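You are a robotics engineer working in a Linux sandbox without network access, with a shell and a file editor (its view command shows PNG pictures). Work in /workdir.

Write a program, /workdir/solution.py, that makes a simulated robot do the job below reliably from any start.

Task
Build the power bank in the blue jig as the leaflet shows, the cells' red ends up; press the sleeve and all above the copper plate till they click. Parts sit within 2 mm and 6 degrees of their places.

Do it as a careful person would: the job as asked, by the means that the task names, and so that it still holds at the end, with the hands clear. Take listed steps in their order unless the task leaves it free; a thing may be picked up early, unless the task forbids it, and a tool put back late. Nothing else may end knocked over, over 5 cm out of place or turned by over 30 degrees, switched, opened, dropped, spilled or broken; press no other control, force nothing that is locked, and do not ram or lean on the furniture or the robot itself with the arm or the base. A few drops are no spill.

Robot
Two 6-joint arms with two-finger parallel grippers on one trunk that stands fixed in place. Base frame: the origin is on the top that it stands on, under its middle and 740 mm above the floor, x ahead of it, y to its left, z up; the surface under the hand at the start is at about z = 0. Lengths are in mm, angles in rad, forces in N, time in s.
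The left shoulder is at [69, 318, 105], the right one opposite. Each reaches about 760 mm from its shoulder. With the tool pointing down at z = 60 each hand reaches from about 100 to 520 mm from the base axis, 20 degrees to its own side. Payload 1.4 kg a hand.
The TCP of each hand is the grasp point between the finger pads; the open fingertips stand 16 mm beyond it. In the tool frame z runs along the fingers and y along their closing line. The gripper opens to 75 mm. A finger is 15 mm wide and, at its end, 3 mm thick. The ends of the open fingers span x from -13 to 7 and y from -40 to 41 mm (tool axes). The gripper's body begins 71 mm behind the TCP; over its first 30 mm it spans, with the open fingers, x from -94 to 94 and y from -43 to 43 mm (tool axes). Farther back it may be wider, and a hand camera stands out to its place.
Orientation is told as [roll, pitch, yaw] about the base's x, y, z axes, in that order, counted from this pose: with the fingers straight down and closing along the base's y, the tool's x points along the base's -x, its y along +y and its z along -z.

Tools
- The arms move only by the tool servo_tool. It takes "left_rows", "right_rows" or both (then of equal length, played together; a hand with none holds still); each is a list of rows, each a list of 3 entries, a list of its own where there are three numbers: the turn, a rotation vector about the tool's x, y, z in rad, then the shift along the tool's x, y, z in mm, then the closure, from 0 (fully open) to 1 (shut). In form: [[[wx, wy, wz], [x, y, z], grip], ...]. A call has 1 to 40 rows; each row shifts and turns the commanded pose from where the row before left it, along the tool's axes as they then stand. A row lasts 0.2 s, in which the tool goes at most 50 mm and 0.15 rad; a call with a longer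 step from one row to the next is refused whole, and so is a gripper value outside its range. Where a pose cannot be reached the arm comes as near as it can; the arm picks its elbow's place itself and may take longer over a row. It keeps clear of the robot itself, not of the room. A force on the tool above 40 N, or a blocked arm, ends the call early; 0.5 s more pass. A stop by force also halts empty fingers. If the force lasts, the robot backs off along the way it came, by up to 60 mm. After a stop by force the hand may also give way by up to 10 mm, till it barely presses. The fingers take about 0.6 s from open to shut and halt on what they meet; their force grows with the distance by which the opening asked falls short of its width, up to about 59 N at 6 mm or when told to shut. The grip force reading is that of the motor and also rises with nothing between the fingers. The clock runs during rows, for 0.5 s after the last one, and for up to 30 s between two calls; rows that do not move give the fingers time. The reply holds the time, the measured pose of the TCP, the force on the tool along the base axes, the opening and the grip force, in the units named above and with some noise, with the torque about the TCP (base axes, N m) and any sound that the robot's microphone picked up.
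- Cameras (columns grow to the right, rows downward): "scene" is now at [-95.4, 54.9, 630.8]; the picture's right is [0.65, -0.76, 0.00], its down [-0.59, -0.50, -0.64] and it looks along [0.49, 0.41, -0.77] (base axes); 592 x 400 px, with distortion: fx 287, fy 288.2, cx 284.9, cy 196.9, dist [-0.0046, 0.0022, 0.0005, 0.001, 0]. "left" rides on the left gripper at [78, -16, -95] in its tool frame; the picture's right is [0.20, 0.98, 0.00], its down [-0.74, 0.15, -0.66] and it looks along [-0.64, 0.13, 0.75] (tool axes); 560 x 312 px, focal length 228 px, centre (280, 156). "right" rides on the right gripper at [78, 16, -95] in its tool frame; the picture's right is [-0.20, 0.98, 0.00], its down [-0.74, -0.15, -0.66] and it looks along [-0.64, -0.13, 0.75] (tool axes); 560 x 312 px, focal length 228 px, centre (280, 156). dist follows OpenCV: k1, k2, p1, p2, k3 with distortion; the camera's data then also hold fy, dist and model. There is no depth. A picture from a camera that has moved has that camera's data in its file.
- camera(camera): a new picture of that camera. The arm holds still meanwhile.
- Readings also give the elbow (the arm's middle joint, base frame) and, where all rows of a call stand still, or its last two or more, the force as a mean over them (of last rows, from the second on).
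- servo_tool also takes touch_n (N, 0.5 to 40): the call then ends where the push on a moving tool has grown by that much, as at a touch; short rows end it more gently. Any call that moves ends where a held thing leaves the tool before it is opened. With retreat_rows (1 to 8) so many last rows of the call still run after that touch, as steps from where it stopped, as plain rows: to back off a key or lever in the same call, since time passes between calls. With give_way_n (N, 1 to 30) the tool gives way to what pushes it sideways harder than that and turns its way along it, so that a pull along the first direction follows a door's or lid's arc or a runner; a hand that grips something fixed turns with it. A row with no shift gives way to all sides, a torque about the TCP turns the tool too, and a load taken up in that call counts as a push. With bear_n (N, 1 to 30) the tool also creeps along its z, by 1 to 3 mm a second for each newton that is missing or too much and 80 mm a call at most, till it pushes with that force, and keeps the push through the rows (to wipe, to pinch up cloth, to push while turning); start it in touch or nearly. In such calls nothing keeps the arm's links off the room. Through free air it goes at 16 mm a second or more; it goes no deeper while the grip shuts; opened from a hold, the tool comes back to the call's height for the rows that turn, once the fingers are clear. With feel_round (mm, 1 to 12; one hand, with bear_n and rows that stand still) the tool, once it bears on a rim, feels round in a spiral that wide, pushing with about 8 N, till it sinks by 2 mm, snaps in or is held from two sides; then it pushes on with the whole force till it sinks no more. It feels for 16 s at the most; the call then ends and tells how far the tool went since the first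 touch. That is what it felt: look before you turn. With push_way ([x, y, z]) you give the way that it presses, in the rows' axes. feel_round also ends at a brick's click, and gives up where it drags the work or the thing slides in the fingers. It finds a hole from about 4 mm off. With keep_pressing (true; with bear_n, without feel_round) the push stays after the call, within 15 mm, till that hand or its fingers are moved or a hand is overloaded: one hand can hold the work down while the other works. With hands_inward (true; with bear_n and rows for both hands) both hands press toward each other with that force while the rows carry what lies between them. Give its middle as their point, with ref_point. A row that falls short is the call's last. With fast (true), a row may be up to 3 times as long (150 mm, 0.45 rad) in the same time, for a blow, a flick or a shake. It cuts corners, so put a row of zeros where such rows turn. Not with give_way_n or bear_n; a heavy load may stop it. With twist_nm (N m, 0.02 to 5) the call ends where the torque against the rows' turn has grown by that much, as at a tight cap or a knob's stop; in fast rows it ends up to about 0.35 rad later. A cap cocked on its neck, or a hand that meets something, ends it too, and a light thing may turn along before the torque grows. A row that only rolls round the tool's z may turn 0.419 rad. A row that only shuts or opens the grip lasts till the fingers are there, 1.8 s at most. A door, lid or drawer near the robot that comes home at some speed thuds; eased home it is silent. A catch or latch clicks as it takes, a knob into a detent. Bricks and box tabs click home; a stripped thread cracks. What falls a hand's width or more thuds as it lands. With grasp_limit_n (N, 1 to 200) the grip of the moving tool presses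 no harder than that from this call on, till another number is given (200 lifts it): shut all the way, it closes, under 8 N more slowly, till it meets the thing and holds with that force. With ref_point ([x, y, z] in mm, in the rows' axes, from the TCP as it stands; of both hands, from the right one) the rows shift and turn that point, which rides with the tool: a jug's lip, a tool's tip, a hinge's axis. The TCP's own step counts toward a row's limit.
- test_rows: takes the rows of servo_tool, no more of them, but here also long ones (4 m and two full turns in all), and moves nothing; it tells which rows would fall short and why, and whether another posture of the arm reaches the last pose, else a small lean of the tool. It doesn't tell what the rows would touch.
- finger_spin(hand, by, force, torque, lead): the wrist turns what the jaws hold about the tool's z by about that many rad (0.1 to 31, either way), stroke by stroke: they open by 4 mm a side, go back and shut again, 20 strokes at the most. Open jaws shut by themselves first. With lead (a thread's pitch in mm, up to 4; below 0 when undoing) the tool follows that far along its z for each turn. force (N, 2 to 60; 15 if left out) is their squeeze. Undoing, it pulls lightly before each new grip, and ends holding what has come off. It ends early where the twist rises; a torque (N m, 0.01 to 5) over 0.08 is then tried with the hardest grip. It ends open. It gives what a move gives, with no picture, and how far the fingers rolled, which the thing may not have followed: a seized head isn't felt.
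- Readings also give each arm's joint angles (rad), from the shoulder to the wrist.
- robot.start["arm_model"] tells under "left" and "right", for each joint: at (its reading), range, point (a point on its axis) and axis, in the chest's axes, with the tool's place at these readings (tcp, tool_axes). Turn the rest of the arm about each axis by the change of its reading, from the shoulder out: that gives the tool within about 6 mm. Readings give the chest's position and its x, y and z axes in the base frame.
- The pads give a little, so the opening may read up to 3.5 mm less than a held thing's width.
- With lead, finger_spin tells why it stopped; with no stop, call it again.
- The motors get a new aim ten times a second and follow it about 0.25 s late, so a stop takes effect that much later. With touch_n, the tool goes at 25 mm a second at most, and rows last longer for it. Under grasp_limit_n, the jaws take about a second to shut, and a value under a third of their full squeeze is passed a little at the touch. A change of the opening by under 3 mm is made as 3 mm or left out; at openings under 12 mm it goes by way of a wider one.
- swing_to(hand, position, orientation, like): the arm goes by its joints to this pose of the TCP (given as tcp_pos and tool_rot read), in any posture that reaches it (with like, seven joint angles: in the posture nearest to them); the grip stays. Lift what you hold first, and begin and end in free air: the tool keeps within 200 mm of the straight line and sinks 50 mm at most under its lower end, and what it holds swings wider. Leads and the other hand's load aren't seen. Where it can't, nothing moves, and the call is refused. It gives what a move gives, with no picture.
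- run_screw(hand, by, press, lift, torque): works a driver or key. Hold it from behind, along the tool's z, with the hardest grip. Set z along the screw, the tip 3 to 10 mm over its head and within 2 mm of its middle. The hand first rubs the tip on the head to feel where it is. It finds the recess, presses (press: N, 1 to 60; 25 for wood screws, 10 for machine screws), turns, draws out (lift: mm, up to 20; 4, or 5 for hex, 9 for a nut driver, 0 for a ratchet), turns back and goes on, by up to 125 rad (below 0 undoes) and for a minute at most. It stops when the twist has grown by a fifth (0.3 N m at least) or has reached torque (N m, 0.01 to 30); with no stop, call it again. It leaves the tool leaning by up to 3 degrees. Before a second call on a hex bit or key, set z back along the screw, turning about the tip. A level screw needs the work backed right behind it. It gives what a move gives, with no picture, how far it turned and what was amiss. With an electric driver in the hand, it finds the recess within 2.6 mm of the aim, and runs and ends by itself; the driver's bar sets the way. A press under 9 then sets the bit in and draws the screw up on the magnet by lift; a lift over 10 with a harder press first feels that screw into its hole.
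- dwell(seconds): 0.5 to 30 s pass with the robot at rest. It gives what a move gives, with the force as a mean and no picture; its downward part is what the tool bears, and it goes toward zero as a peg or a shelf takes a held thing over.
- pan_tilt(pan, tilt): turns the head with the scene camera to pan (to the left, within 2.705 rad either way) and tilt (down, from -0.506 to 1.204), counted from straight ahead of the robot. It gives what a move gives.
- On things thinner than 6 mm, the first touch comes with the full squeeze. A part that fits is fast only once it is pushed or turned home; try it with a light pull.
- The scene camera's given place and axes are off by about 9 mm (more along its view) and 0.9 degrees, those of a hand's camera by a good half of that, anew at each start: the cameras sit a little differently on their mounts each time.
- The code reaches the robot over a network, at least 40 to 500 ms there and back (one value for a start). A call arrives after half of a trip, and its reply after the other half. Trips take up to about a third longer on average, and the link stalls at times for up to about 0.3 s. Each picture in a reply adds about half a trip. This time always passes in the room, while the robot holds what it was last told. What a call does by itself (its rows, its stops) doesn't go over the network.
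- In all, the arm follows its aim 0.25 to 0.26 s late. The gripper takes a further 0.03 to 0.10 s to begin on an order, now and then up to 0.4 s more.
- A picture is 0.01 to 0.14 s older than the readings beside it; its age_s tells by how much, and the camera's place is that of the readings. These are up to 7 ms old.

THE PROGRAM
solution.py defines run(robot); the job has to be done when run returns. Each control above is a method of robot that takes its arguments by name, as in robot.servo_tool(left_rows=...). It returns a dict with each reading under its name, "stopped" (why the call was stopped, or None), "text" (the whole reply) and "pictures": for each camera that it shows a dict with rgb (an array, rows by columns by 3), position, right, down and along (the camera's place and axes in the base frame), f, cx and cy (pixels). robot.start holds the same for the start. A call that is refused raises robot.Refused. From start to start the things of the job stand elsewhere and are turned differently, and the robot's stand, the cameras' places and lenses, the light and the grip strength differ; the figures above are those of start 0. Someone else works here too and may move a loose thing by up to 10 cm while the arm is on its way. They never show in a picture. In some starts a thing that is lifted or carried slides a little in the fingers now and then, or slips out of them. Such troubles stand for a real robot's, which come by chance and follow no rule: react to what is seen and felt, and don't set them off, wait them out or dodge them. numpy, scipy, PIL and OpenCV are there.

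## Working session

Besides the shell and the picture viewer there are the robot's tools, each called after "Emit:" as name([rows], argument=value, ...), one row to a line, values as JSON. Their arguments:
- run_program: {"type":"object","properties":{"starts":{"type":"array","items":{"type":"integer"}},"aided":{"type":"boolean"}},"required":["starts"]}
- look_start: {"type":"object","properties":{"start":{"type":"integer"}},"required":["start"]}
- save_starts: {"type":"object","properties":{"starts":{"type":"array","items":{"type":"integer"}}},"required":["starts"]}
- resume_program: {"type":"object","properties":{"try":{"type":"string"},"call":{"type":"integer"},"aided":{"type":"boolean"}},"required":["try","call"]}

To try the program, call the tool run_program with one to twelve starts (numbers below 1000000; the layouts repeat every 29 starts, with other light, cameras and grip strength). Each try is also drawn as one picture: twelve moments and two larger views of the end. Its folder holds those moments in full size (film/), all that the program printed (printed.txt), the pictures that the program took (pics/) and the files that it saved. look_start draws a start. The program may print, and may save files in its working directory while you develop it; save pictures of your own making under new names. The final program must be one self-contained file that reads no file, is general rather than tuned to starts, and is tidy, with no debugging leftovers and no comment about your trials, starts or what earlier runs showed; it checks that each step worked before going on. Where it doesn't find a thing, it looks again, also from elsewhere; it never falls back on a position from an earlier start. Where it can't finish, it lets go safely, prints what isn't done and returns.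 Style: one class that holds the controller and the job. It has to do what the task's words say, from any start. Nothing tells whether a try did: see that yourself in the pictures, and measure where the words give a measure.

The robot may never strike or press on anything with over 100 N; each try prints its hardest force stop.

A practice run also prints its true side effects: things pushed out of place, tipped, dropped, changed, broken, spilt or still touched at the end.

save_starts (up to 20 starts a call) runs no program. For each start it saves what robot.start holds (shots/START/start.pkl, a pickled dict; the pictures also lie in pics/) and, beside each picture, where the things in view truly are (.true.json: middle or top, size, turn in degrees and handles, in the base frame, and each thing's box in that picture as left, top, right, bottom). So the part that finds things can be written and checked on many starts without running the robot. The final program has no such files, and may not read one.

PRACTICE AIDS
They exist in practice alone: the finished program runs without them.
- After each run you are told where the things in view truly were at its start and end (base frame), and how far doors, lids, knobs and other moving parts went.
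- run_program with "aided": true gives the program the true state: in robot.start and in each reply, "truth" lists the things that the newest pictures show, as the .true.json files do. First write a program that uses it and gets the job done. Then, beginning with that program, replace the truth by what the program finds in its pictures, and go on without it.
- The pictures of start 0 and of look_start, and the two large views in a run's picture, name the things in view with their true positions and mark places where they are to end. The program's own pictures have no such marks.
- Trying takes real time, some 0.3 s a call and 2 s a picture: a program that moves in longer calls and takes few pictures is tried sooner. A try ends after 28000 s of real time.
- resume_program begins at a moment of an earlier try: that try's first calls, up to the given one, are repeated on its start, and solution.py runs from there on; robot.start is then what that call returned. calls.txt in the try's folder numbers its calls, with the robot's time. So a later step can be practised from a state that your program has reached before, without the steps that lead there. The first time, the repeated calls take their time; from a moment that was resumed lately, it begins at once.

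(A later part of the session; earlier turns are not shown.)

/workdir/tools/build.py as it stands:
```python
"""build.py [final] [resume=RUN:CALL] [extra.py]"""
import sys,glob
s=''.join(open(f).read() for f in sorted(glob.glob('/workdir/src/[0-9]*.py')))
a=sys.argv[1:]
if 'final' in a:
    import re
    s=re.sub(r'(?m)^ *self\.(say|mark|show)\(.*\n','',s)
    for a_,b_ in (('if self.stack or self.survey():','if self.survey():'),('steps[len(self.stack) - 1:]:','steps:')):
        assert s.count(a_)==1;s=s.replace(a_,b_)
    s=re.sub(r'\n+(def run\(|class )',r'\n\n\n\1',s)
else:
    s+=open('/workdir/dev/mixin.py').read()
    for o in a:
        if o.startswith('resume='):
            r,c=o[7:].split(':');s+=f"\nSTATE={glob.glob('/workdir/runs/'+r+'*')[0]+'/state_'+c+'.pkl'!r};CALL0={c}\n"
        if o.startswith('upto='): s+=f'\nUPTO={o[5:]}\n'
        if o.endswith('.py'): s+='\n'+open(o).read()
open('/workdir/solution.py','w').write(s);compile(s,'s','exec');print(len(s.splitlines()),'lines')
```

View /workdir/runs/041_start216/film.png

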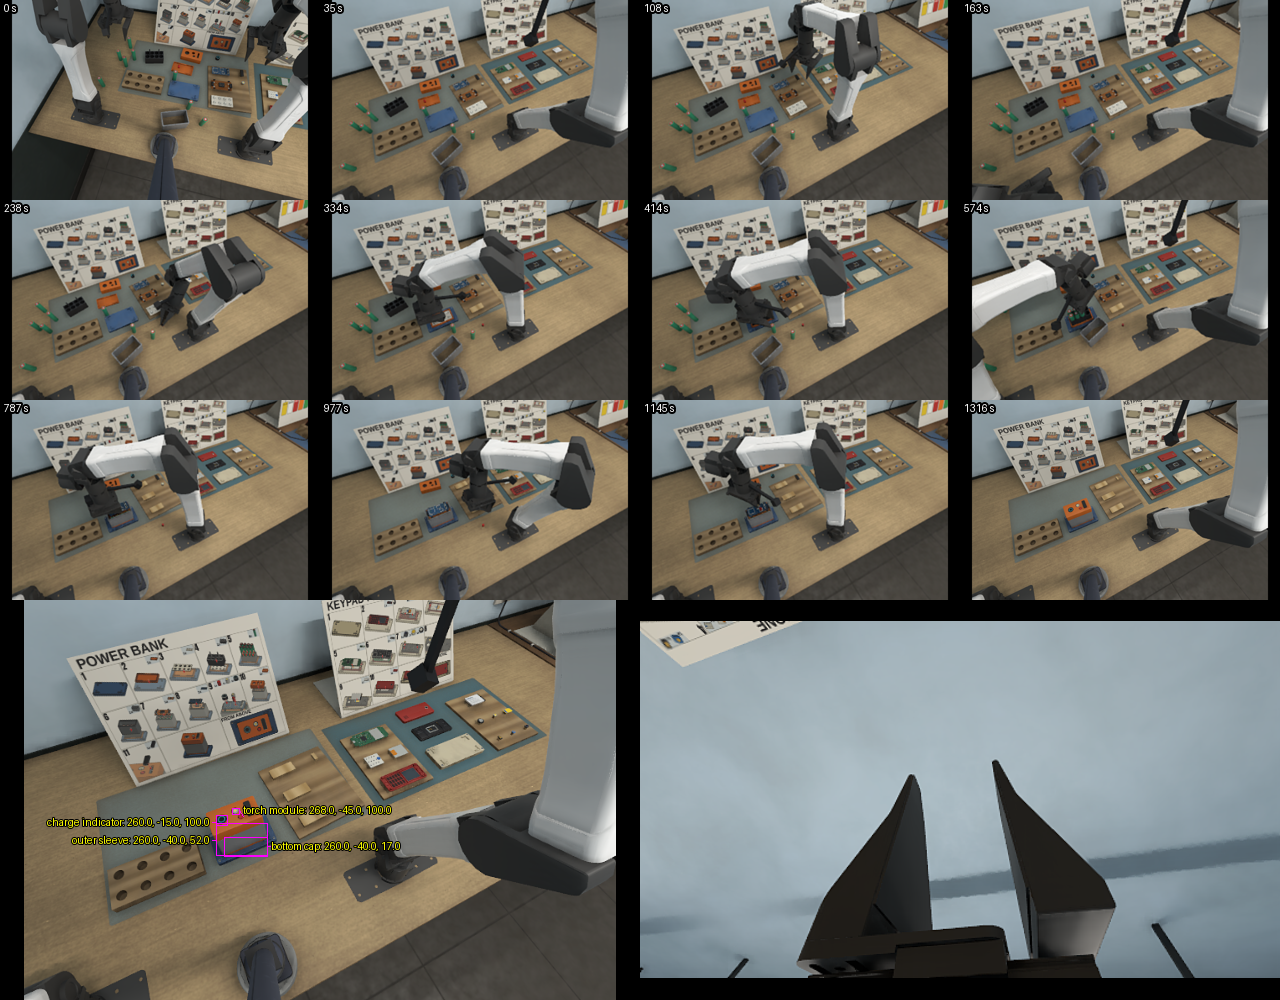

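```bash
cd /workdir; ls runs/041_start216 runs/041_start216/film; ls runs/041_start216/pics | wc -l; sed -n '100,104p' runs/041_start216/calls.txt | cut -c1-300; for r in runs/041_*; do echo $r; cut -c1-400 $r/calls.txt | grep -i -o "stopped.*\|thud.*\|slip.*\|left the.*" | sort | uniq -c | head -5; done
```

```text
runs/041_start216:
calls.txt
film
film.png
pics
printed.txt
solution.py

runs/041_start216/film:
00_0s.png
01_35s.png
02_108s.png
03_163s.png
04_238s.png
05_334s.png
06_414s.png
07_574s.png
08_787s.png
09_977s.png
10_1145s.png
11_1316s.png
346
100 254.0 s servo_tool
101 255.2 s servo_tool
102 256.3 s servo_tool
103 258.9 s servo_tool
104 261.0 s servo_tool
runs/041_start211
runs/041_start212
runs/041_start213
runs/041_start214
runs/041_start215
runs/041_start216
runs/041_start217
runs/041_start218
runs/041_start219
runs/041_start220
```

```bash
cd /workdir && ls runs/041_start216/pics | tail -4; cat > /tmp/t.py <<'E'
import cv2,glob,numpy as np
ims=[]
for r in sorted(glob.glob('runs/041_*')):
    f=sorted([p for p in glob.glob(r+'/pics/*.png') if 'scene' not in p],key=lambda p:int(p.split('/')[-1].split('_')[0]))[-1]
    im=cv2.imread(f)[::-1,::-1];im=(255*np.clip(im/235,0,1)**.75).astype(np.uint8)[40:,90:470].copy()
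    cv2.putText(im,r[-3:],(3,16),0,.6,(0,255,255),2);ims.append(im)
ims+=[np.zeros_like(ims[0])]*2
cv2.imwrite('view/a.png',np.vstack([np.hstack(ims[k:k+4]) for k in (0,4,8)]))
E
python /tmp/t.py
```

```text
781_right.json
781_right.png
790_right.json
790_right.png
```

View /workdir/view/a.png

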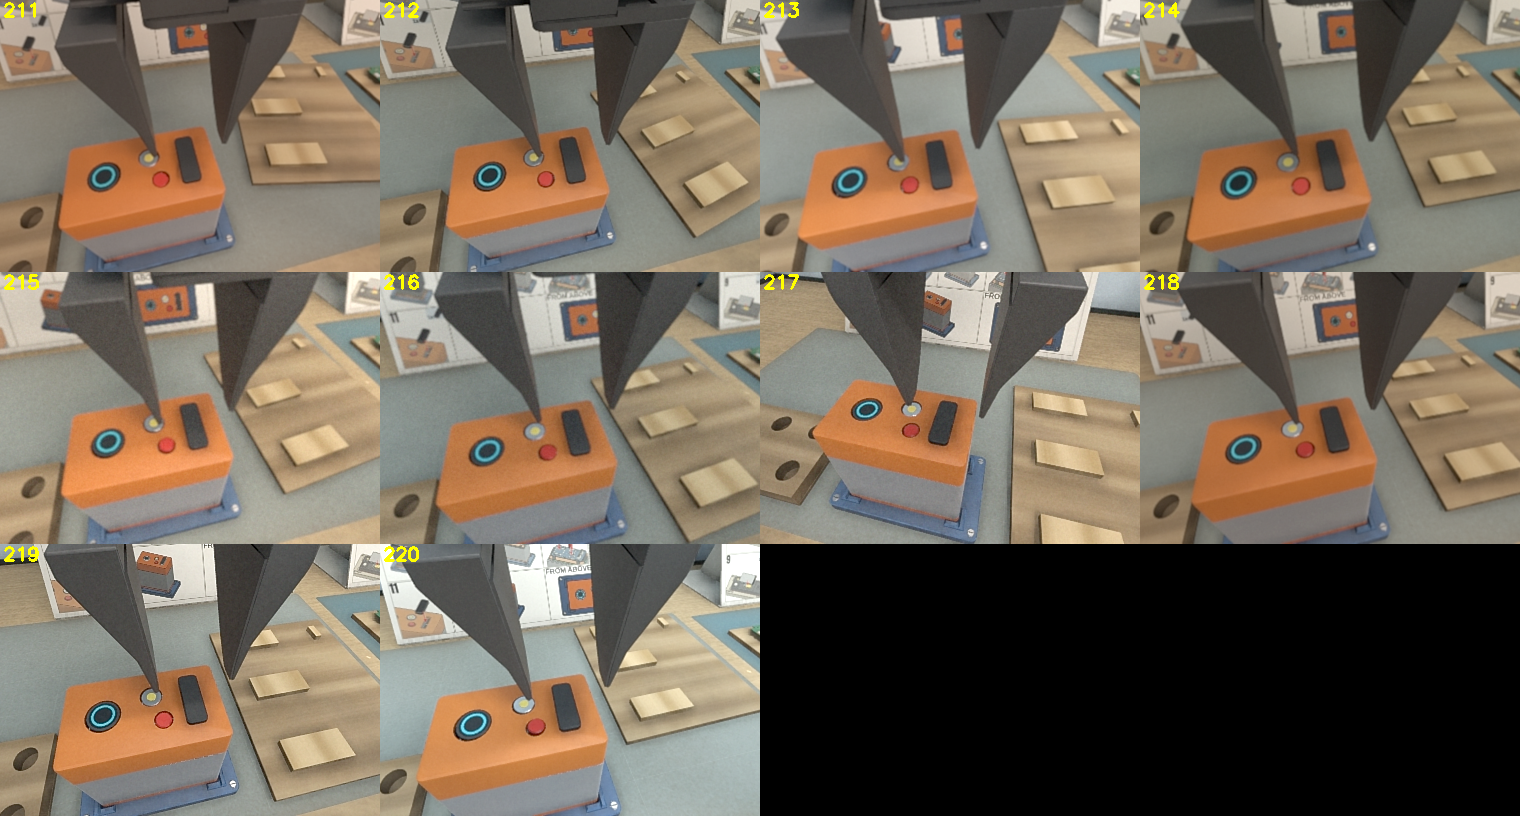

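```bash
cd /workdir && cat > /tmp/t.py <<'E'
import cv2,glob,numpy as np
ims=[]
for r in sorted(glob.glob('runs/041_*')):
    best=(0,None)
    for f in sorted([p for p in glob.glob(r+'/pics/*.png') if 'scene' not in p],key=lambda p:int(p.split('/')[-1].split('_')[0])):
        im=cv2.imread(f)[::-1,::-1];a=cv2.GaussianBlur(im.astype(np.float32)+3,(0,0),.7)
        m=np.uint8((a[...,2]>1.7*a[...,1])&(a[...,0]>.72*a[...,1]))[110:,130:430]
        n,l,st,c=cv2.connectedComponentsWithStats(m)
        ok=(st[1:,4]>70)&(st[1:,4]<900)
        sc=min(ok.sum(),8)*1e5+st[1:,4][ok].sum()
        if sc>best[0]: best=(sc,im,f)
    im=(255*np.clip(best[1]/235,0,1)**.75).astype(np.uint8)[40:,90:470].copy()
    cv2.putText(im,r[-3:]+' '+best[2].split('/')[-1][:3],(3,16),0,.6,(0,255,255),2);ims.append(im)
ims+=[np.zeros_like(ims[0])]*2
cv2.imwrite('view/a.png',np.vstack([np.hstack(ims[k:k+4]) for k in (0,4,8)]))
E
python /tmp/t.py
```

```text
(no output)
```

View /workdir/view/a.png

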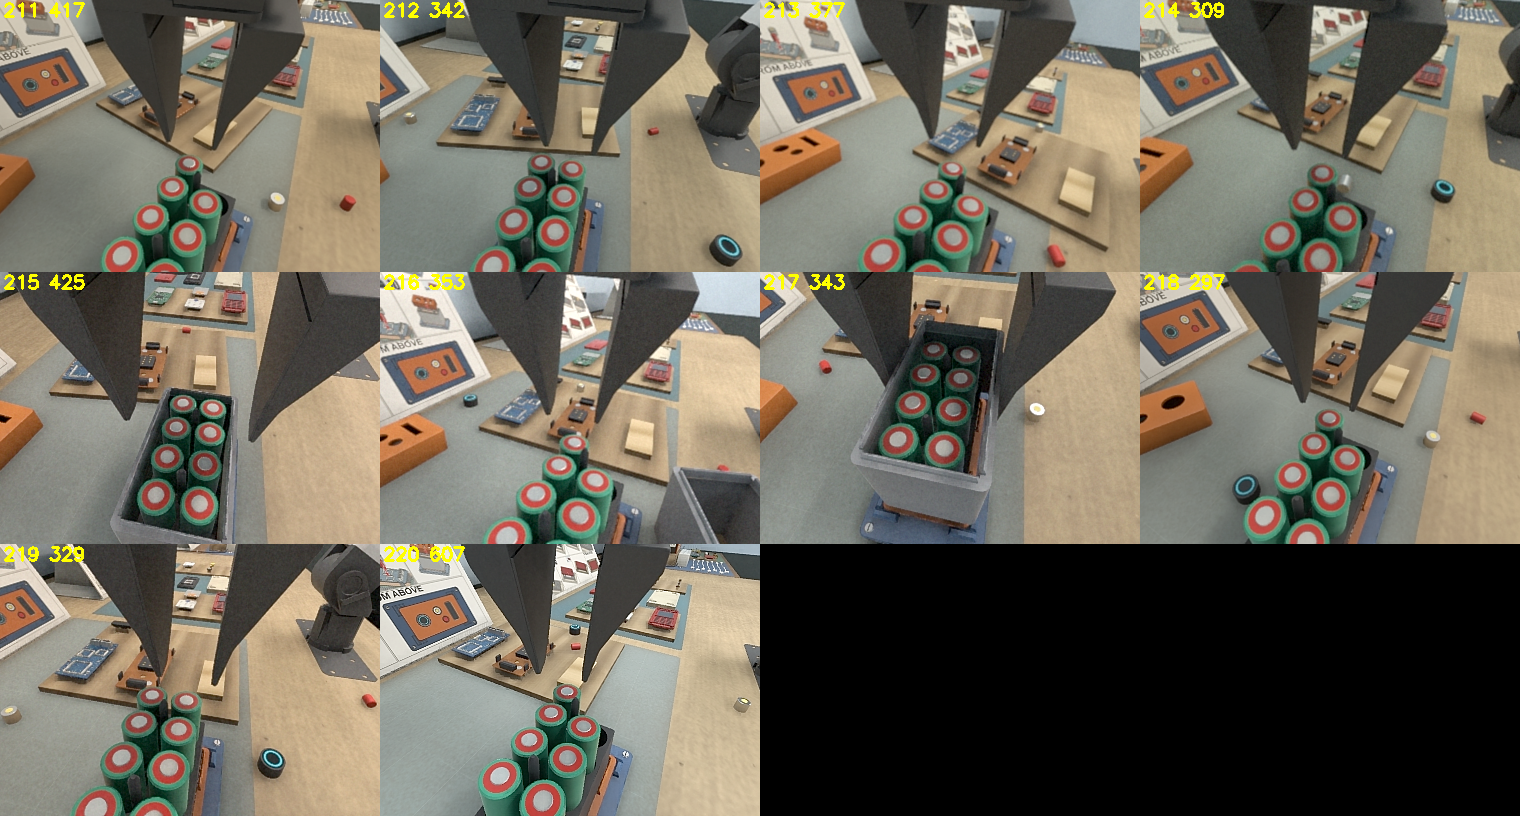

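```bash
cd /workdir && cat > /tmp/t.py <<'E'
import cv2,glob,numpy as np
ims=[]
for r in sorted(glob.glob('runs/041_*')):
    best=None
    for f in sorted([p for p in glob.glob(r+'/pics/*.png') if 'scene' not in p],key=lambda p:int(p.split('/')[-1].split('_')[0])):
        im=cv2.imread(f)[::-1,::-1];a=cv2.GaussianBlur(im.astype(np.float32)+3,(0,0),.7)
        m=np.uint8((a[...,2]>1.55*a[...,1])&(a[...,0]>.72*a[...,1]))[90:,150:410]
        g=cv2.dilate(np.uint8(a[...,1]>1.25*a[...,2]),np.ones((9,9)))[90:,150:410]
        n,l,st,c=cv2.connectedComponentsWithStats(m)
        ok=[k for k in range(1,n) if 45<st[k,4]<900 and g[l==k].mean()>.3]
        if len(ok)>=6: best=(0,im,f)
    im=(255*np.clip(best[1]/235,0,1)**.75).astype(np.uint8)[40:,90:470].copy()
    cv2.putText(im,r[-3:]+' '+best[2].split('/')[-1][:3],(3,16),0,.6,(0,255,255),2);ims.append(im)
ims+=[np.zeros_like(ims[0])]*2
cv2.imwrite('view/a.png',np.vstack([np.hstack(ims[k:k+4]) for k in (0,4,8)]))
E
python /tmp/t.py
```

```text
(no output)
```

View /workdir/view/a.png

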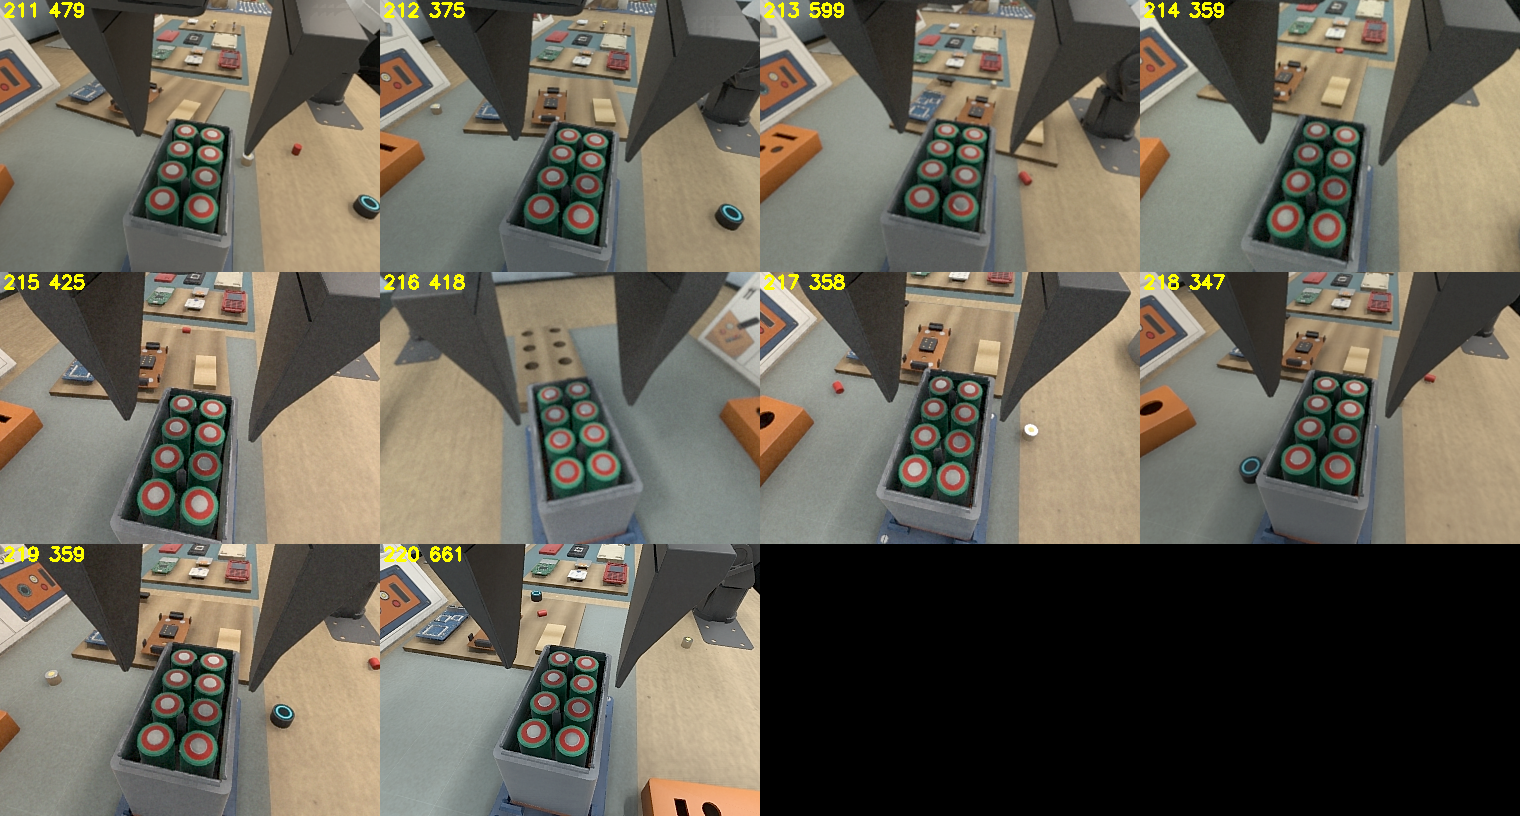

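```bash
cd /workdir && cat > /tmp/c.py <<'E'
import cv2,glob,numpy as np,sys
r,a,b,step,out=sys.argv[1],int(sys.argv[2]),int(sys.argv[3]),int(sys.argv[4]),sys.argv[5]
num=lambda p:int(p.split('/')[-1].split('_')[0])
fs=sorted([p for p in glob.glob(f'runs/041_start{r}/pics/*.png') if 'scene' not in p and a<=num(p)<=b],key=num)[::step][:42]
ims=[]
for f in fs:
    im=cv2.imread(f)[::-1,::-1];im=(255*np.clip(im/235,0,1)**.75).astype(np.uint8)[50:,100:460]
    im=cv2.resize(im,(220,160),interpolation=cv2.INTER_AREA);cv2.putText(im,str(num(f)),(3,14),0,.5,(0,255,255),2);ims.append(im)
ims+=[np.zeros_like(ims[0])]*(-len(ims)%7)
cv2.imwrite(out,np.vstack([np.hstack(ims[k:k+7]) for k in range(0,len(ims),7)]));print(len(fs))
E
python /tmp/c.py 213 377 590 1 view/a.png; python /tmp/c.py 220 180 610 3 view/b.png
```

```text
42
37
```

View /workdir/view/a.png

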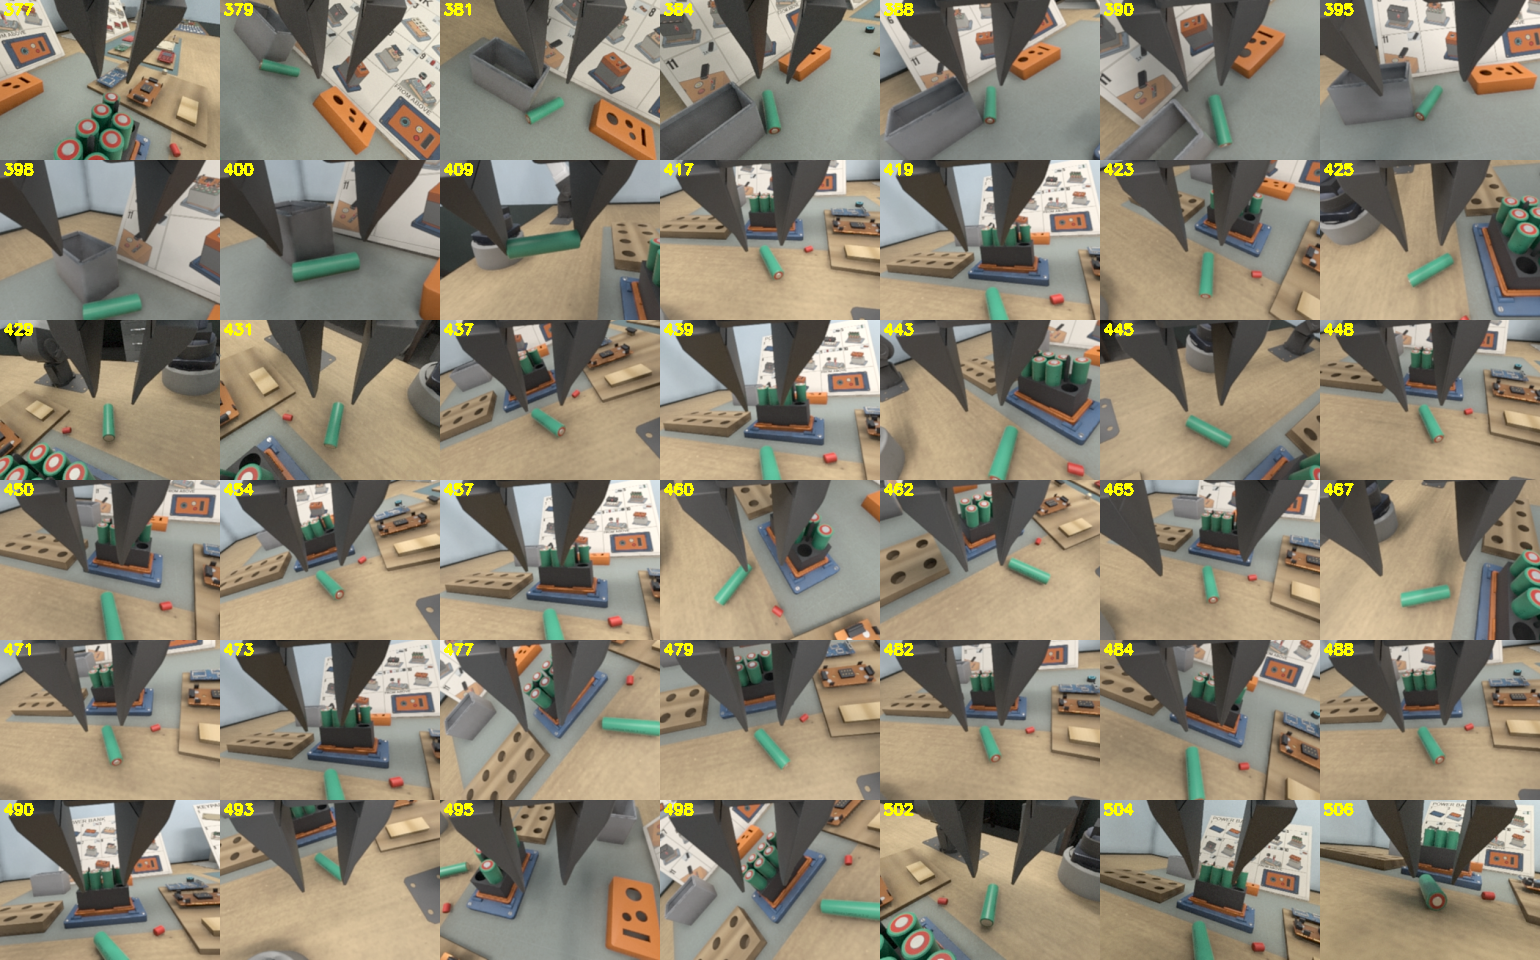

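View /workdir/view/b.png

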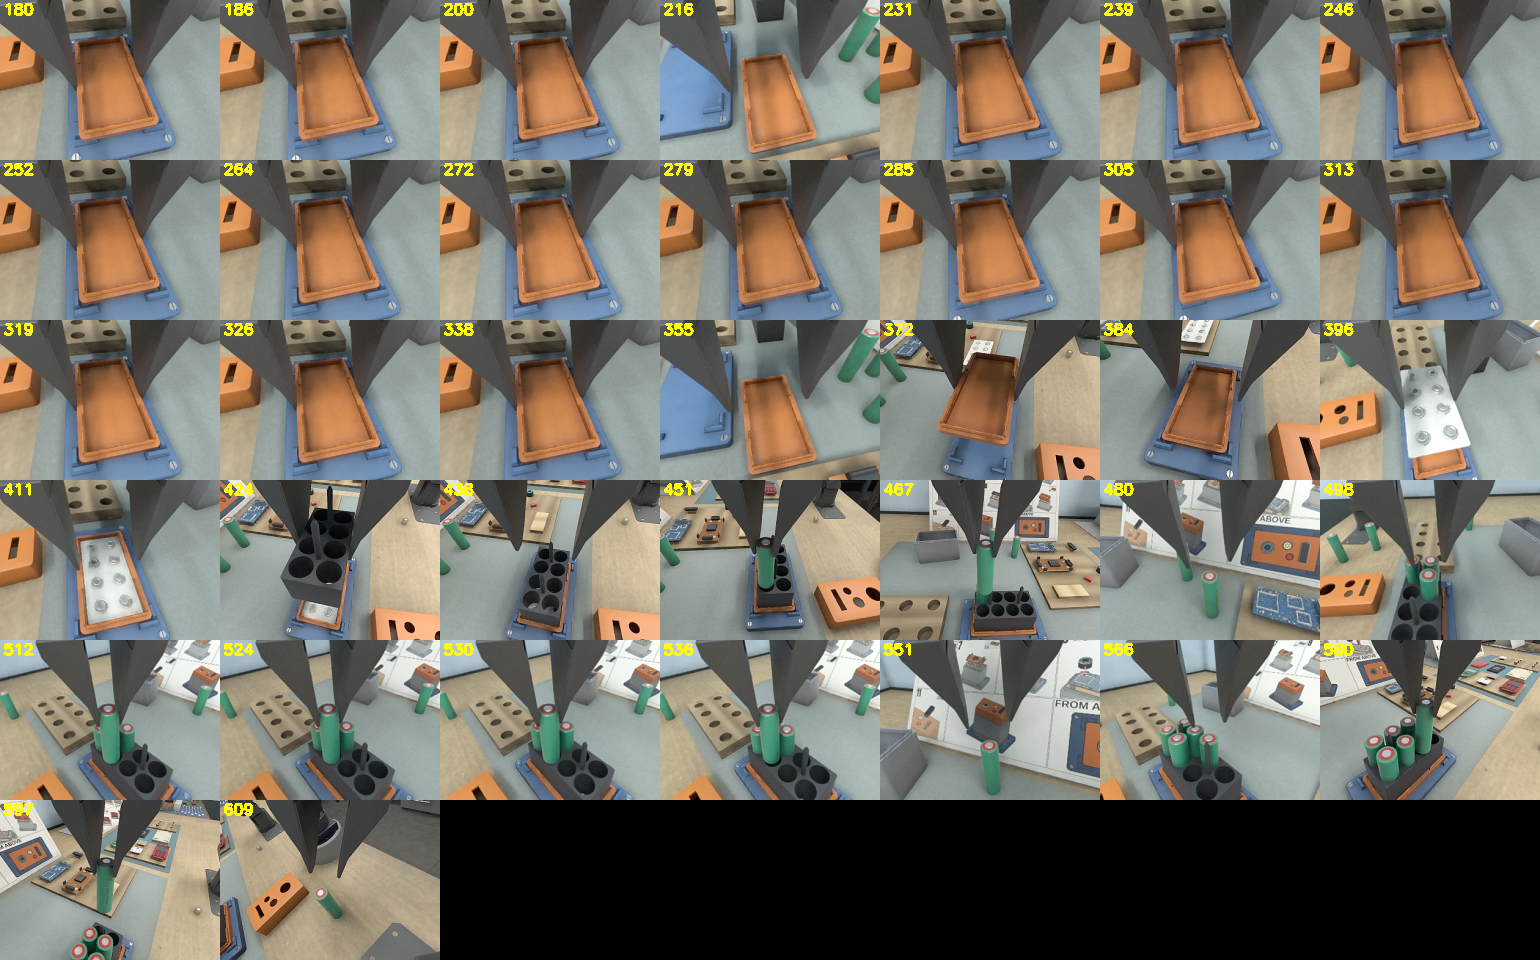

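```bash
cd /workdir && python tools/build.py
```

```text
2603 lines
```

Emit:
run_program(starts=[213,221,222,223,224,225,226,227,228,229])

```text
start 213: the program ran to its end; ended at 1846 s after 961 calls; force stops 0; side effects: none; picture: runs/042_start213/film.png
truly, at the start (base frame, mm): bottom cap middle [381.0, -116.0, 5.0], turned -90.0 degrees; spring plate middle [175.0, -251.0, 18.0], turned -97.0 degrees; cell frame middle [359.0, 97.0, 38.0], turned -96.0 degrees; round cell middle [348.0, 218.0, 33.0], turned -23.0 degrees; round cell middle [465.0, -11.0, 33.0], turned -111.0 degrees; round cell middle [161.0, 90.0, 33.0], turned 40.0 degrees; round cell middle [286.0, 252.0, 33.0], turned 140.0 degrees; round cell middle [383.0, 2.0, 33.0], turned 163.0 degrees; round cell middle [97.0, 80.0, 33.0], turned -63.0 degrees; round cell middle [308.0, -51.0, 33.0], turned -1.0 degrees; round cell middle [156.0, -64.0, 33.0], turned -84.0 degrees; copper contact plate middle [253.0, -261.0, 21.0], turned -97.0 degrees; outer sleeve middle [440.0, 89.0, 33.0], turned -93.0 degrees; charging board middle [330.0, -270.0, 21.0], turned -97.0 degrees; charge indicator middle [408.0, -323.0, 6.0], turned -108.0 degrees; button cap middle [190.0, -164.0, 5.0], turned 29.0 degrees
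truly, at the end (base frame, mm): bottom cap middle [260.0, -90.0, 17.0], turned -90.0 degrees; round cell middle [250.0, -101.0, 52.0], turned -78.0 degrees; round cell middle [250.0, -80.0, 52.0], turned -76.0 degrees; round cell middle [250.0, -123.0, 52.0], turned -89.0 degrees; round cell middle [250.0, -58.0, 52.0], turned 86.0 degrees; copper contact plate middle [261.0, -91.0, 90.0], turned -90.0 degrees; outer sleeve middle [260.0, -90.0, 52.0], turned -90.0 degrees; charging board middle [261.0, -91.0, 97.0], turned -90.0 degrees; charge indicator middle [261.0, -66.0, 100.0], turned -49.0 degrees; torch module middle [269.0, -96.0, 100.0], turned 155.0 degrees; button cap middle [251.0, -102.0, 101.0], turned 80.0 degrees; top cap middle [260.0, -90.0, 94.0], turned -90.0 degrees; port cover middle [260.0, -121.0, 107.0], turned -90.0 degrees; circuit parts rest middle [248.0, -295.0, 8.0], turned -97.0 degrees
The power bank is built.

start 221: the program ran to its end; ended at 1255 s after 687 calls; force stops 0; side effects: none; picture: runs/042_start221/film.png
truly, at the start (base frame, mm): bottom cap middle [336.0, -91.0, 5.0], turned -89.0 degrees; spring plate middle [296.0, -224.0, 18.0], turned -111.0 degrees; cell frame middle [419.0, 53.0, 38.0], turned 18.0 degrees; round cell middle [167.0, -100.0, 33.0], turned -27.0 degrees; round cell middle [171.0, -13.0, 33.0], turned 179.0 degrees; round cell middle [164.0, 158.0, 33.0], turned -164.0 degrees; round cell middle [488.0, 185.0, 33.0], turned -63.0 degrees; round cell middle [473.0, 127.0, 33.0], turned 126.0 degrees; round cell middle [131.0, 22.0, 33.0], turned -139.0 degrees; round cell middle [343.0, 119.0, 33.0], turned 31.0 degrees; round cell middle [114.0, -102.0,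 33.0], turned -105.0 degrees; copper contact plate middle [369.0, -252.0, 21.0], turned -111.0 degrees; outer sleeve middle [404.0, 175.0, 33.0], turned 90.0 degrees; charging board middle [442.0, -280.0, 21.0], turned -111.0 degrees; charge indicator middle [233.0, -280.0, 11.0], turned 78.0 degrees; torch module middle [139.0, -152.0, 6.0], turned 113.0 degrees
truly, at the end (base frame, mm): bottom cap middle [260.0, -90.0, 17.0], turned -90.0 degrees; cell frame middle [260.0, -89.0, 54.0], turned 90.0 degrees; round cell middle [271.0, -57.0, 52.0], turned -46.0 degrees; round cell middle [249.0, -57.0, 52.0], turned 172.0 degrees; copper contact plate middle [260.0, -89.0, 90.0], turned -90.0 degrees; outer sleeve middle [260.0, -90.0, 52.0], turned 90.0 degrees; charging board middle [260.0, -89.0, 97.0], turned -90.0 degrees; charge indicator middle [260.0, -64.0, 100.0], turned 43.0 degrees; torch module middle [268.0, -94.0, 100.0], turned 120.0 degrees; button cap middle [250.0, -100.0, 101.0], turned 167.0 degrees; top cap middle [260.0, -90.0, 94.0], turned -90.0 degrees; port cover middle [260.0, -120.0, 107.0], turned -90.0 degrees
The power bank is built.

start 222: the program ran to its end; ended at 1316 s after 754 calls; force stops 0; side effects: none; picture: runs/042_start222/film.png
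truly, at the start (base frame, mm): bottom cap middle [357.0, 129.0, 5.0], turned 113.0 degrees; spring plate middle [269.0, -41.0, 18.0], turned -90.0 degrees; cell frame middle [452.0, 223.0, 38.0], turned -81.0 degrees; round cell middle [76.0, 91.0, 33.0], turned 98.0 degrees; round cell middle [194.0, 32.0, 33.0], turned -21.0 degrees; round cell middle [210.0, 464.0, 33.0], turned 8.0 degrees; round cell middle [205.0, 124.0, 33.0], turned 86.0 degrees; round cell middle [468.0, 302.0, 33.0], turned 148.0 degrees; round cell middle [122.0, 12.0, 33.0], turned 49.0 degrees; round cell middle [67.0, 454.0, 9.0], turned -4.0 degrees; round cell middle [380.0, 282.0, 33.0], turned 27.0 degrees; copper contact plate middle [347.0, -41.0, 21.0], turned -90.0 degrees; outer sleeve middle [438.0, 430.0, 33.0], turned 115.0 degrees; charging board middle [425.0, -40.0, 21.0], turned -90.0 degrees; charge indicator middle [347.0, 36.0, 6.0], turned 114.0 degrees; torch module middle [396.0, -178.0, 6.0], turned 1.0 degrees
truly, at the end (base frame, mm): bottom cap middle [260.0, 110.0, 17.0], turned 90.0 degrees; copper contact plate middle [259.0, 110.0, 90.0], turned -90.0 degrees; outer sleeve middle [260.0, 110.0, 52.0], turned 90.0 degrees; charging board middle [259.0, 110.0, 97.0], turned -90.0 degrees; charge indicator middle [259.0, 135.0, 100.0], turned 139.0 degrees; torch module middle [267.0, 105.0, 100.0], turned -73.0 degrees; button cap middle [250.0, 99.0, 101.0], turned -75.0 degrees; top cap middle [260.0, 110.0, 94.0], turned -90.0 degrees; port cover middle [260.0, 79.0, 107.0], turned 92.0 degrees; front housing middle [240.0, -305.0, 20.0], turned -90.0 degrees; rubber keymat middle [318.0, -268.0, 18.0], turned -90.0 degrees; display module middle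 [318.0, -344.0, 18.0], turned -90.0 degrees; housing parts rest middle [320.0, -305.0, 8.0], turned -90.0 degrees; keypad circuit board middle [398.0, -305.0, 17.0], turned -90.0 degrees; cell holder middle [260.0, 295.0, 10.0], turned -90.0 degrees
The power bank is built.

start 223: the program ran to its end; ended at 1266 s after 691 calls; force stops 0; side effects: none; picture: runs/042_start223/film.png
truly, at the start (base frame, mm): bottom cap middle [357.0, 140.0, 5.0], turned 12.0 degrees; spring plate middle [129.0, -22.0, 18.0], turned -94.0 degrees; cell frame middle [67.0, 116.0, 38.0], turned 173.0 degrees; round cell middle [361.0, 214.0, 33.0], turned -149.0 degrees; round cell middle [364.0, 52.0, 33.0], turned 110.0 degrees; round cell middle [161.0, 160.0, 33.0], turned -39.0 degrees; round cell middle [344.0, 329.0, 33.0], turned -151.0 degrees; round cell middle [340.0, 425.0, 33.0], turned -55.0 degrees; round cell middle [456.0, 229.0, 33.0], turned 162.0 degrees; round cell middle [209.0, 62.0, 33.0], turned -116.0 degrees; copper contact plate middle [206.0, -27.0, 21.0], turned -94.0 degrees; outer sleeve middle [452.0, 325.0, 33.0], turned -89.0 degrees; charging board middle [284.0, -33.0, 21.0], turned -94.0 degrees; charge indicator middle [472.0, -73.0, 6.0], turned 11.0 degrees; torch module middle [387.0, -120.0, 6.0], turned -18.0 degrees; button cap middle [159.0, 62.0, 5.0], turned 42.0 degrees
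truly, at the end (base frame, mm): bottom cap middle [260.0, 110.0, 17.0], turned -90.0 degrees; outer sleeve middle [260.0, 110.0, 52.0], turned 90.0 degrees; charge indicator middle [259.0, 134.0, 100.0], turned 50.0 degrees; torch module middle [267.0, 104.0, 100.0], turned -2.0 degrees; button cap middle [249.0, 98.0, 101.0], turned 169.0 degrees; top cap middle [260.0, 110.0, 94.0], turned -90.0 degrees; port cover middle [260.0, 79.0, 107.0], turned -89.0 degrees; cell holder middle [260.0, 295.0, 10.0], turned -90.0 degrees
The power bank is built.

start 224: the program ran to its end; ended at 1135 s after 445 calls; force stops 0; side effects: none; picture: runs/042_start224/film.png
truly, at the start (base frame, mm): bottom cap middle [349.0, 82.0, 5.0], turned 174.0 degrees; spring plate middle [233.0, -99.0, 18.0], turned -89.0 degrees; cell frame middle [7.0, 98.0, 38.0], turned -24.0 degrees; round cell middle [85.0, 160.0, 33.0], turned -163.0 degrees; round cell middle [281.0, 319.0, 33.0], turned 132.0 degrees; round cell middle [363.0, 220.0, 33.0], turned 112.0 degrees; round cell middle [365.0, 168.0, 33.0], turned -164.0 degrees; round cell middle [259.0, 80.0, 33.0], turned 85.0 degrees; round cell middle [128.0, 161.0, 33.0], turned -144.0 degrees; round cell middle [96.0, -58.0, 33.0], turned 57.0 degrees; round cell middle [258.0, 0.0, 33.0], turned 12.0 degrees; copper contact plate middle [310.0, -98.0, 21.0], turned -89.0 degrees; outer sleeve middle [413.0, 385.0, 33.0], turned 127.0 degrees; charging board middle [388.0, -97.0, 21.0], turned -89.0 degrees; charge indicator middle [136.0, -150.0, 6.0], turned -109.0 degrees; torch module middle [418.0, 20.0, 6.0], turned -56.0 degrees
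truly, at the end (base frame, mm): bottom cap middle [210.0, 60.0, 17.0], turned 90.0 degrees; cell frame middle [211.0, 60.0, 54.0], turned 90.0 degrees; round cell middle [200.0, 71.0, 52.0], turned -129.0 degrees; round cell middle [221.0, 28.0, 52.0], turned 44.0 degrees; round cell middle [200.0, 50.0, 52.0], turned 68.0 degrees; round cell middle [221.0, 50.0, 52.0], turned 105.0 degrees; round cell middle [221.0, 93.0, 52.0], turned 34.0 degrees; round cell middle [221.0, 71.0, 52.0], turned 172.0 degrees; round cell middle [200.0, 27.0, 52.0], turned 27.0 degrees; round cell middle [200.0, 93.0, 52.0], turned 56.0 degrees; copper contact plate middle [310.0, -98.0, 21.0], turned -89.0 degrees; outer sleeve middle [438.0, 452.0, 33.0], turned 125.0 degrees; charging board middle [388.0, -97.0, 21.0], turned -89.0 degrees; charge indicator middle [136.0, -150.0, 6.0], turned -109.0 degrees; top cap middle [117.0, 36.0, 13.0], turned 90.0 degrees; port cover middle [389.0, -192.0, 20.0], turned -89.0 degrees
Not done: sleeve, copper plate, board, button, torch, indicator, top cap, port cover

start 225: the program ran to its end; ended at 1192 s after 704 calls; force stops 0; side effects: none; picture: runs/042_start225/film.png
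truly, at the start (base frame, mm): bottom cap middle [354.0, 120.0, 5.0], turned -94.0 degrees; spring plate middle [227.0, -34.0, 18.0], turned -97.0 degrees; cell frame middle [371.0, 261.0, 38.0], turned -84.0 degrees; round cell middle [188.0, 142.0, 33.0], turned -74.0 degrees; round cell middle [119.0, 108.0, 33.0], turned 158.0 degrees; round cell middle [317.0, 239.0, 33.0], turned -72.0 degrees; round cell middle [121.0, -2.0, 33.0], turned 65.0 degrees; round cell middle [170.0, 201.0, 33.0], turned -115.0 degrees; round cell middle [365.0, 360.0, 33.0], turned 72.0 degrees; round cell middle [345.0, 434.0, 33.0], turned -52.0 degrees; round cell middle [211.0, 446.0, 33.0], turned -132.0 degrees; copper contact plate middle [305.0, -43.0, 21.0], turned -97.0 degrees; outer sleeve middle [455.0, 329.0, 33.0], turned -98.0 degrees; charging board middle [382.0, -52.0, 21.0], turned -97.0 degrees; charge indicator middle [328.0, -142.0, 14.0], turned -8.0 degrees; torch module middle [469.0, -28.0, 6.0], turned -90.0 degrees
truly, at the end (base frame, mm): bottom cap middle [260.0, 110.0, 17.0], turned -90.0 degrees; copper contact plate middle [259.0, 110.0, 90.0], turned -90.0 degrees; outer sleeve middle [260.0, 110.0, 52.0], turned 90.0 degrees; charging board middle [259.0, 110.0, 97.0], turned -90.0 degrees; charge indicator middle [259.0, 135.0, 100.0], turned 10.0 degrees; torch module middle [267.0, 105.0, 100.0], turned -65.0 degrees; button cap middle [249.0, 99.0, 101.0], turned 16.0 degrees; top cap middle [260.0, 110.0, 94.0], turned -90.0 degrees; port cover middle [260.0, 79.0, 107.0], turned 90.0 degrees; cell holder middle [260.0, 295.0, 10.0], turned -90.0 degrees
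The power bank is built.

start 226: the program ran to its end; ended at 2055 s after 867 calls; force stops 6, the hardest at 40 N; side effects: none; picture: runs/042_start226/film.png
truly, at the start (base frame, mm): bottom cap middle [476.0, -207.0, 5.0], turned -91.0 degrees; spring plate middle [241.0, -237.0, 18.0], turned -91.0 degrees; cell frame middle [415.0, 242.0, 38.0], turned 42.0 degrees; round cell middle [132.0, 37.0, 33.0], turned -157.0 degrees; round cell middle [136.0, -30.0, 33.0], turned -160.0 degrees; round cell middle [86.0, 101.0, 33.0], turned -7.0 degrees; round cell middle [169.0, -67.0, 9.0], turned -84.0 degrees; round cell middle [347.0, -139.0, 33.0], turned 54.0 degrees; round cell middle [147.0, 139.0, 33.0], turned 161.0 degrees; round cell middle [432.0, 17.0, 33.0], turned -146.0 degrees; round cell middle [260.0, -8.0, 33.0], turned -46.0 degrees; copper contact plate middle [319.0, -238.0, 21.0], turned -91.0 degrees; outer sleeve middle [434.0, 111.0, 33.0], turned 83.0 degrees; charging board middle [397.0, -239.0, 21.0], turned -91.0 degrees; charge indicator middle [469.0, -284.0, 6.0], turned 177.0 degrees; torch module middle [119.0, -193.0, 6.0], turned -154.0 degrees
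truly, at the end (base frame, mm): bottom cap middle [260.0, -90.0, 17.0], turned 90.0 degrees; round cell middle [271.0, -58.0, 52.0], turned -54.0 degrees; copper contact plate middle [260.0, -91.0, 90.0], turned -91.0 degrees; outer sleeve middle [260.0, -90.0, 52.0], turned 90.0 degrees; charging board middle [260.0, -91.0, 97.0], turned -91.0 degrees; charge indicator middle [261.0, -66.0, 100.0], turned -143.0 degrees; top cap middle [260.0, -90.0, 94.0], turned -90.0 degrees; port cover middle [260.0, -121.0, 107.0], turned -90.0 degrees
The power bank is built.

start 227: the program ran to its end; ended at 2050 s after 897 calls; force stops 0; side effects: none; picture: runs/042_start227/film.png
truly, at the start (base frame, mm): bottom cap middle [343.0, 81.0, 5.0], turned -90.0 degrees; spring plate middle [292.0, -90.0, 18.0], turned -98.0 degrees; cell frame middle [400.0, 342.0, 38.0], turned -11.0 degrees; round cell middle [525.0, 235.0, 33.0], turned 103.0 degrees; round cell middle [437.0, 263.0, 33.0], turned -119.0 degrees; round cell middle [332.0, 250.0, 33.0], turned 62.0 degrees; round cell middle [169.0, 149.0, 33.0], turned 125.0 degrees; round cell middle [401.0, 147.0, 33.0], turned -42.0 degrees; round cell middle [89.0, 109.0, 33.0], turned -28.0 degrees; round cell middle [165.0, 239.0, 9.0], turned 90.0 degrees; round cell middle [468.0, 191.0, 33.0], turned -155.0 degrees; copper contact plate middle [369.0, -101.0, 21.0], turned -98.0 degrees; outer sleeve middle [319.0, 432.0, 33.0], turned 166.0 degrees; charging board middle [446.0, -112.0, 21.0], turned -98.0 degrees; charge indicator middle [51.0, -112.0, 6.0], turned -98.0 degrees; torch module middle [275.0, -159.0, 14.0], turned 160.0 degrees
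truly, at the end (base frame, mm): bottom cap middle [260.0, 60.0, 17.0], turned -90.0 degrees; cell frame middle [260.0, 60.0, 54.0], turned -89.0 degrees; round cell middle [250.0, 50.0, 52.0], turned -39.0 degrees; round cell middle [271.0, 50.0, 52.0], turned 138.0 degrees; round cell middle [250.0, 71.0, 52.0], turned -27.0 degrees; round cell middle [271.0, 93.0, 52.0], turned -171.0 degrees; round cell middle [250.0, 93.0, 52.0], turned -30.0 degrees; round cell middle [271.0, 71.0, 52.0], turned -13.0 degrees; round cell middle [251.0, 27.0, 52.0], turned -100.0 degrees; round cell middle [271.0, 28.0, 52.0], turned 57.0 degrees; copper contact plate middle [369.0, -101.0, 21.0], turned -98.0 degrees; outer sleeve middle [338.0, 384.0, 28.0], turned -177.0 degrees; charging board middle [446.0, -112.0, 21.0], turned -98.0 degrees; charge indicator middle [51.0, -112.0, 6.0], turned -98.0 degrees; torch module middle [275.0, -159.0, 14.0], turned 160.0 degrees; button cap middle [148.0, 54.0, 7.0], turned 47.0 degrees
Not done: sleeve, copper plate, board, button, torch, indicator, top cap, port cover

start 228: the program ran to its end; ended at 1268 s after 592 calls; force stops 0; side effects: none; picture: runs/042_start228/film.png
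truly, at the start (base frame, mm): bottom cap middle [299.0, -164.0, 5.0], turned -80.0 degrees; spring plate middle [181.0, -325.0, 18.0], turned -84.0 degrees; cell frame middle [373.0, 117.0, 38.0], turned 93.0 degrees; round cell middle [107.0, 60.0, 33.0], turned -165.0 degrees; round cell middle [150.0, -118.0, 33.0], turned -81.0 degrees; round cell middle [441.0, -322.0, 33.0], turned 118.0 degrees; round cell middle [425.0, -26.0, 33.0], turned -158.0 degrees; round cell middle [22.0, 87.0, 33.0], turned -74.0 degrees; round cell middle [142.0, 210.0, 33.0], turned 16.0 degrees; round cell middle [242.0, -57.0, 33.0], turned -175.0 degrees; round cell middle [116.0, -183.0, 33.0], turned 38.0 degrees; copper contact plate middle [259.0, -317.0, 21.0], turned -84.0 degrees; outer sleeve middle [310.0, 211.0, 33.0], turned 0.0 degrees; charging board middle [336.0, -309.0, 21.0], turned -84.0 degrees; button cap middle [133.0, -9.0, 5.0], turned -170.0 degrees; top cap middle [408.0, -121.0, 13.0], turned -106.0 degrees
truly, at the end (base frame, mm): bottom cap middle [210.0, -140.0, 17.0], turned -90.0 degrees; cell frame middle [210.0, -140.0, 54.0], turned 90.0 degrees; copper contact plate middle [209.0, -140.0, 90.0], turned 90.0 degrees; outer sleeve middle [210.0, -140.0, 52.0], turned -90.0 degrees; charging board middle [209.0, -140.0, 97.0], turned -90.0 degrees; charge indicator middle [209.0, -115.0, 100.0], turned -45.0 degrees; torch module middle [217.0, -145.0, 100.0], turned 38.0 degrees; button cap middle [199.0, -151.0, 101.0], turned 58.0 degrees; top cap middle [210.0, -140.0, 94.0], turned -90.0 degrees; port cover middle [210.0, -171.0, 107.0], turned -91.0 degrees
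The power bank is built.

start 229: the program ran to its end; ended at 1042 s after 592 calls; force stops 0; side effects: none; picture: runs/042_start229/film.png
truly, at the start (base frame, mm): bottom cap middle [345.0, -125.0, 5.0], turned 96.0 degrees; spring plate middle [230.0, -288.0, 18.0], turned -90.0 degrees; cell frame middle [370.0, 126.0, 38.0], turned -13.0 degrees; round cell middle [210.0, -134.0, 33.0], turned 81.0 degrees; round cell middle [123.0, -83.0, 33.0], turned 164.0 degrees; round cell middle [404.0, 255.0, 33.0], turned -177.0 degrees; round cell middle [164.0, 64.0, 33.0], turned 45.0 degrees; round cell middle [125.0, 200.0, 33.0], turned 45.0 degrees; round cell middle [367.0, 208.0, 33.0], turned 129.0 degrees; round cell middle [210.0, -79.0, 33.0], turned 162.0 degrees; round cell middle [104.0, -152.0, 33.0], turned 134.0 degrees; copper contact plate middle [308.0, -287.0, 21.0], turned -90.0 degrees; outer sleeve middle [460.0, 75.0, 33.0], turned -90.0 degrees; charging board middle [386.0, -286.0, 21.0], turned -90.0 degrees; charge indicator middle [357.0, -45.0, 6.0], turned 90.0 degrees; button cap middle [166.0, -166.0, 5.0], turned 72.0 degrees
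truly, at the end (base frame, mm): bottom cap middle [260.0, -90.0, 17.0], turned 90.0 degrees; cell frame middle [260.0, -90.0, 54.0], turned -90.0 degrees; round cell middle [249.0, -58.0, 52.0], turned -8.0 degrees; round cell middle [271.0, -79.0, 52.0], turned -146.0 degrees; round cell middle [249.0, -122.0, 52.0], turned 103.0 degrees; round cell middle [271.0, -101.0, 52.0], turned 36.0 degrees; round cell middle [270.0, -122.0, 52.0], turned -7.0 degrees; round cell middle [249.0, -101.0, 52.0], turned 81.0 degrees; round cell middle [271.0, -58.0, 52.0], turned 172.0 degrees; round cell middle [249.0, -79.0, 52.0], turned 149.0 degrees; copper contact plate middle [260.0, -90.0, 90.0], turned 88.0 degrees; outer sleeve middle [260.0, -90.0, 52.0], turned -90.0 degrees; charging board middle [260.0, -90.0, 97.0], turned -91.0 degrees; charge indicator middle [261.0, -65.0, 100.0], turned 105.0 degrees; torch module middle [268.0, -96.0, 100.0], turned -107.0 degrees; button cap middle [250.0, -101.0, 101.0], turned 12.0 degrees
The power bank is built.
```

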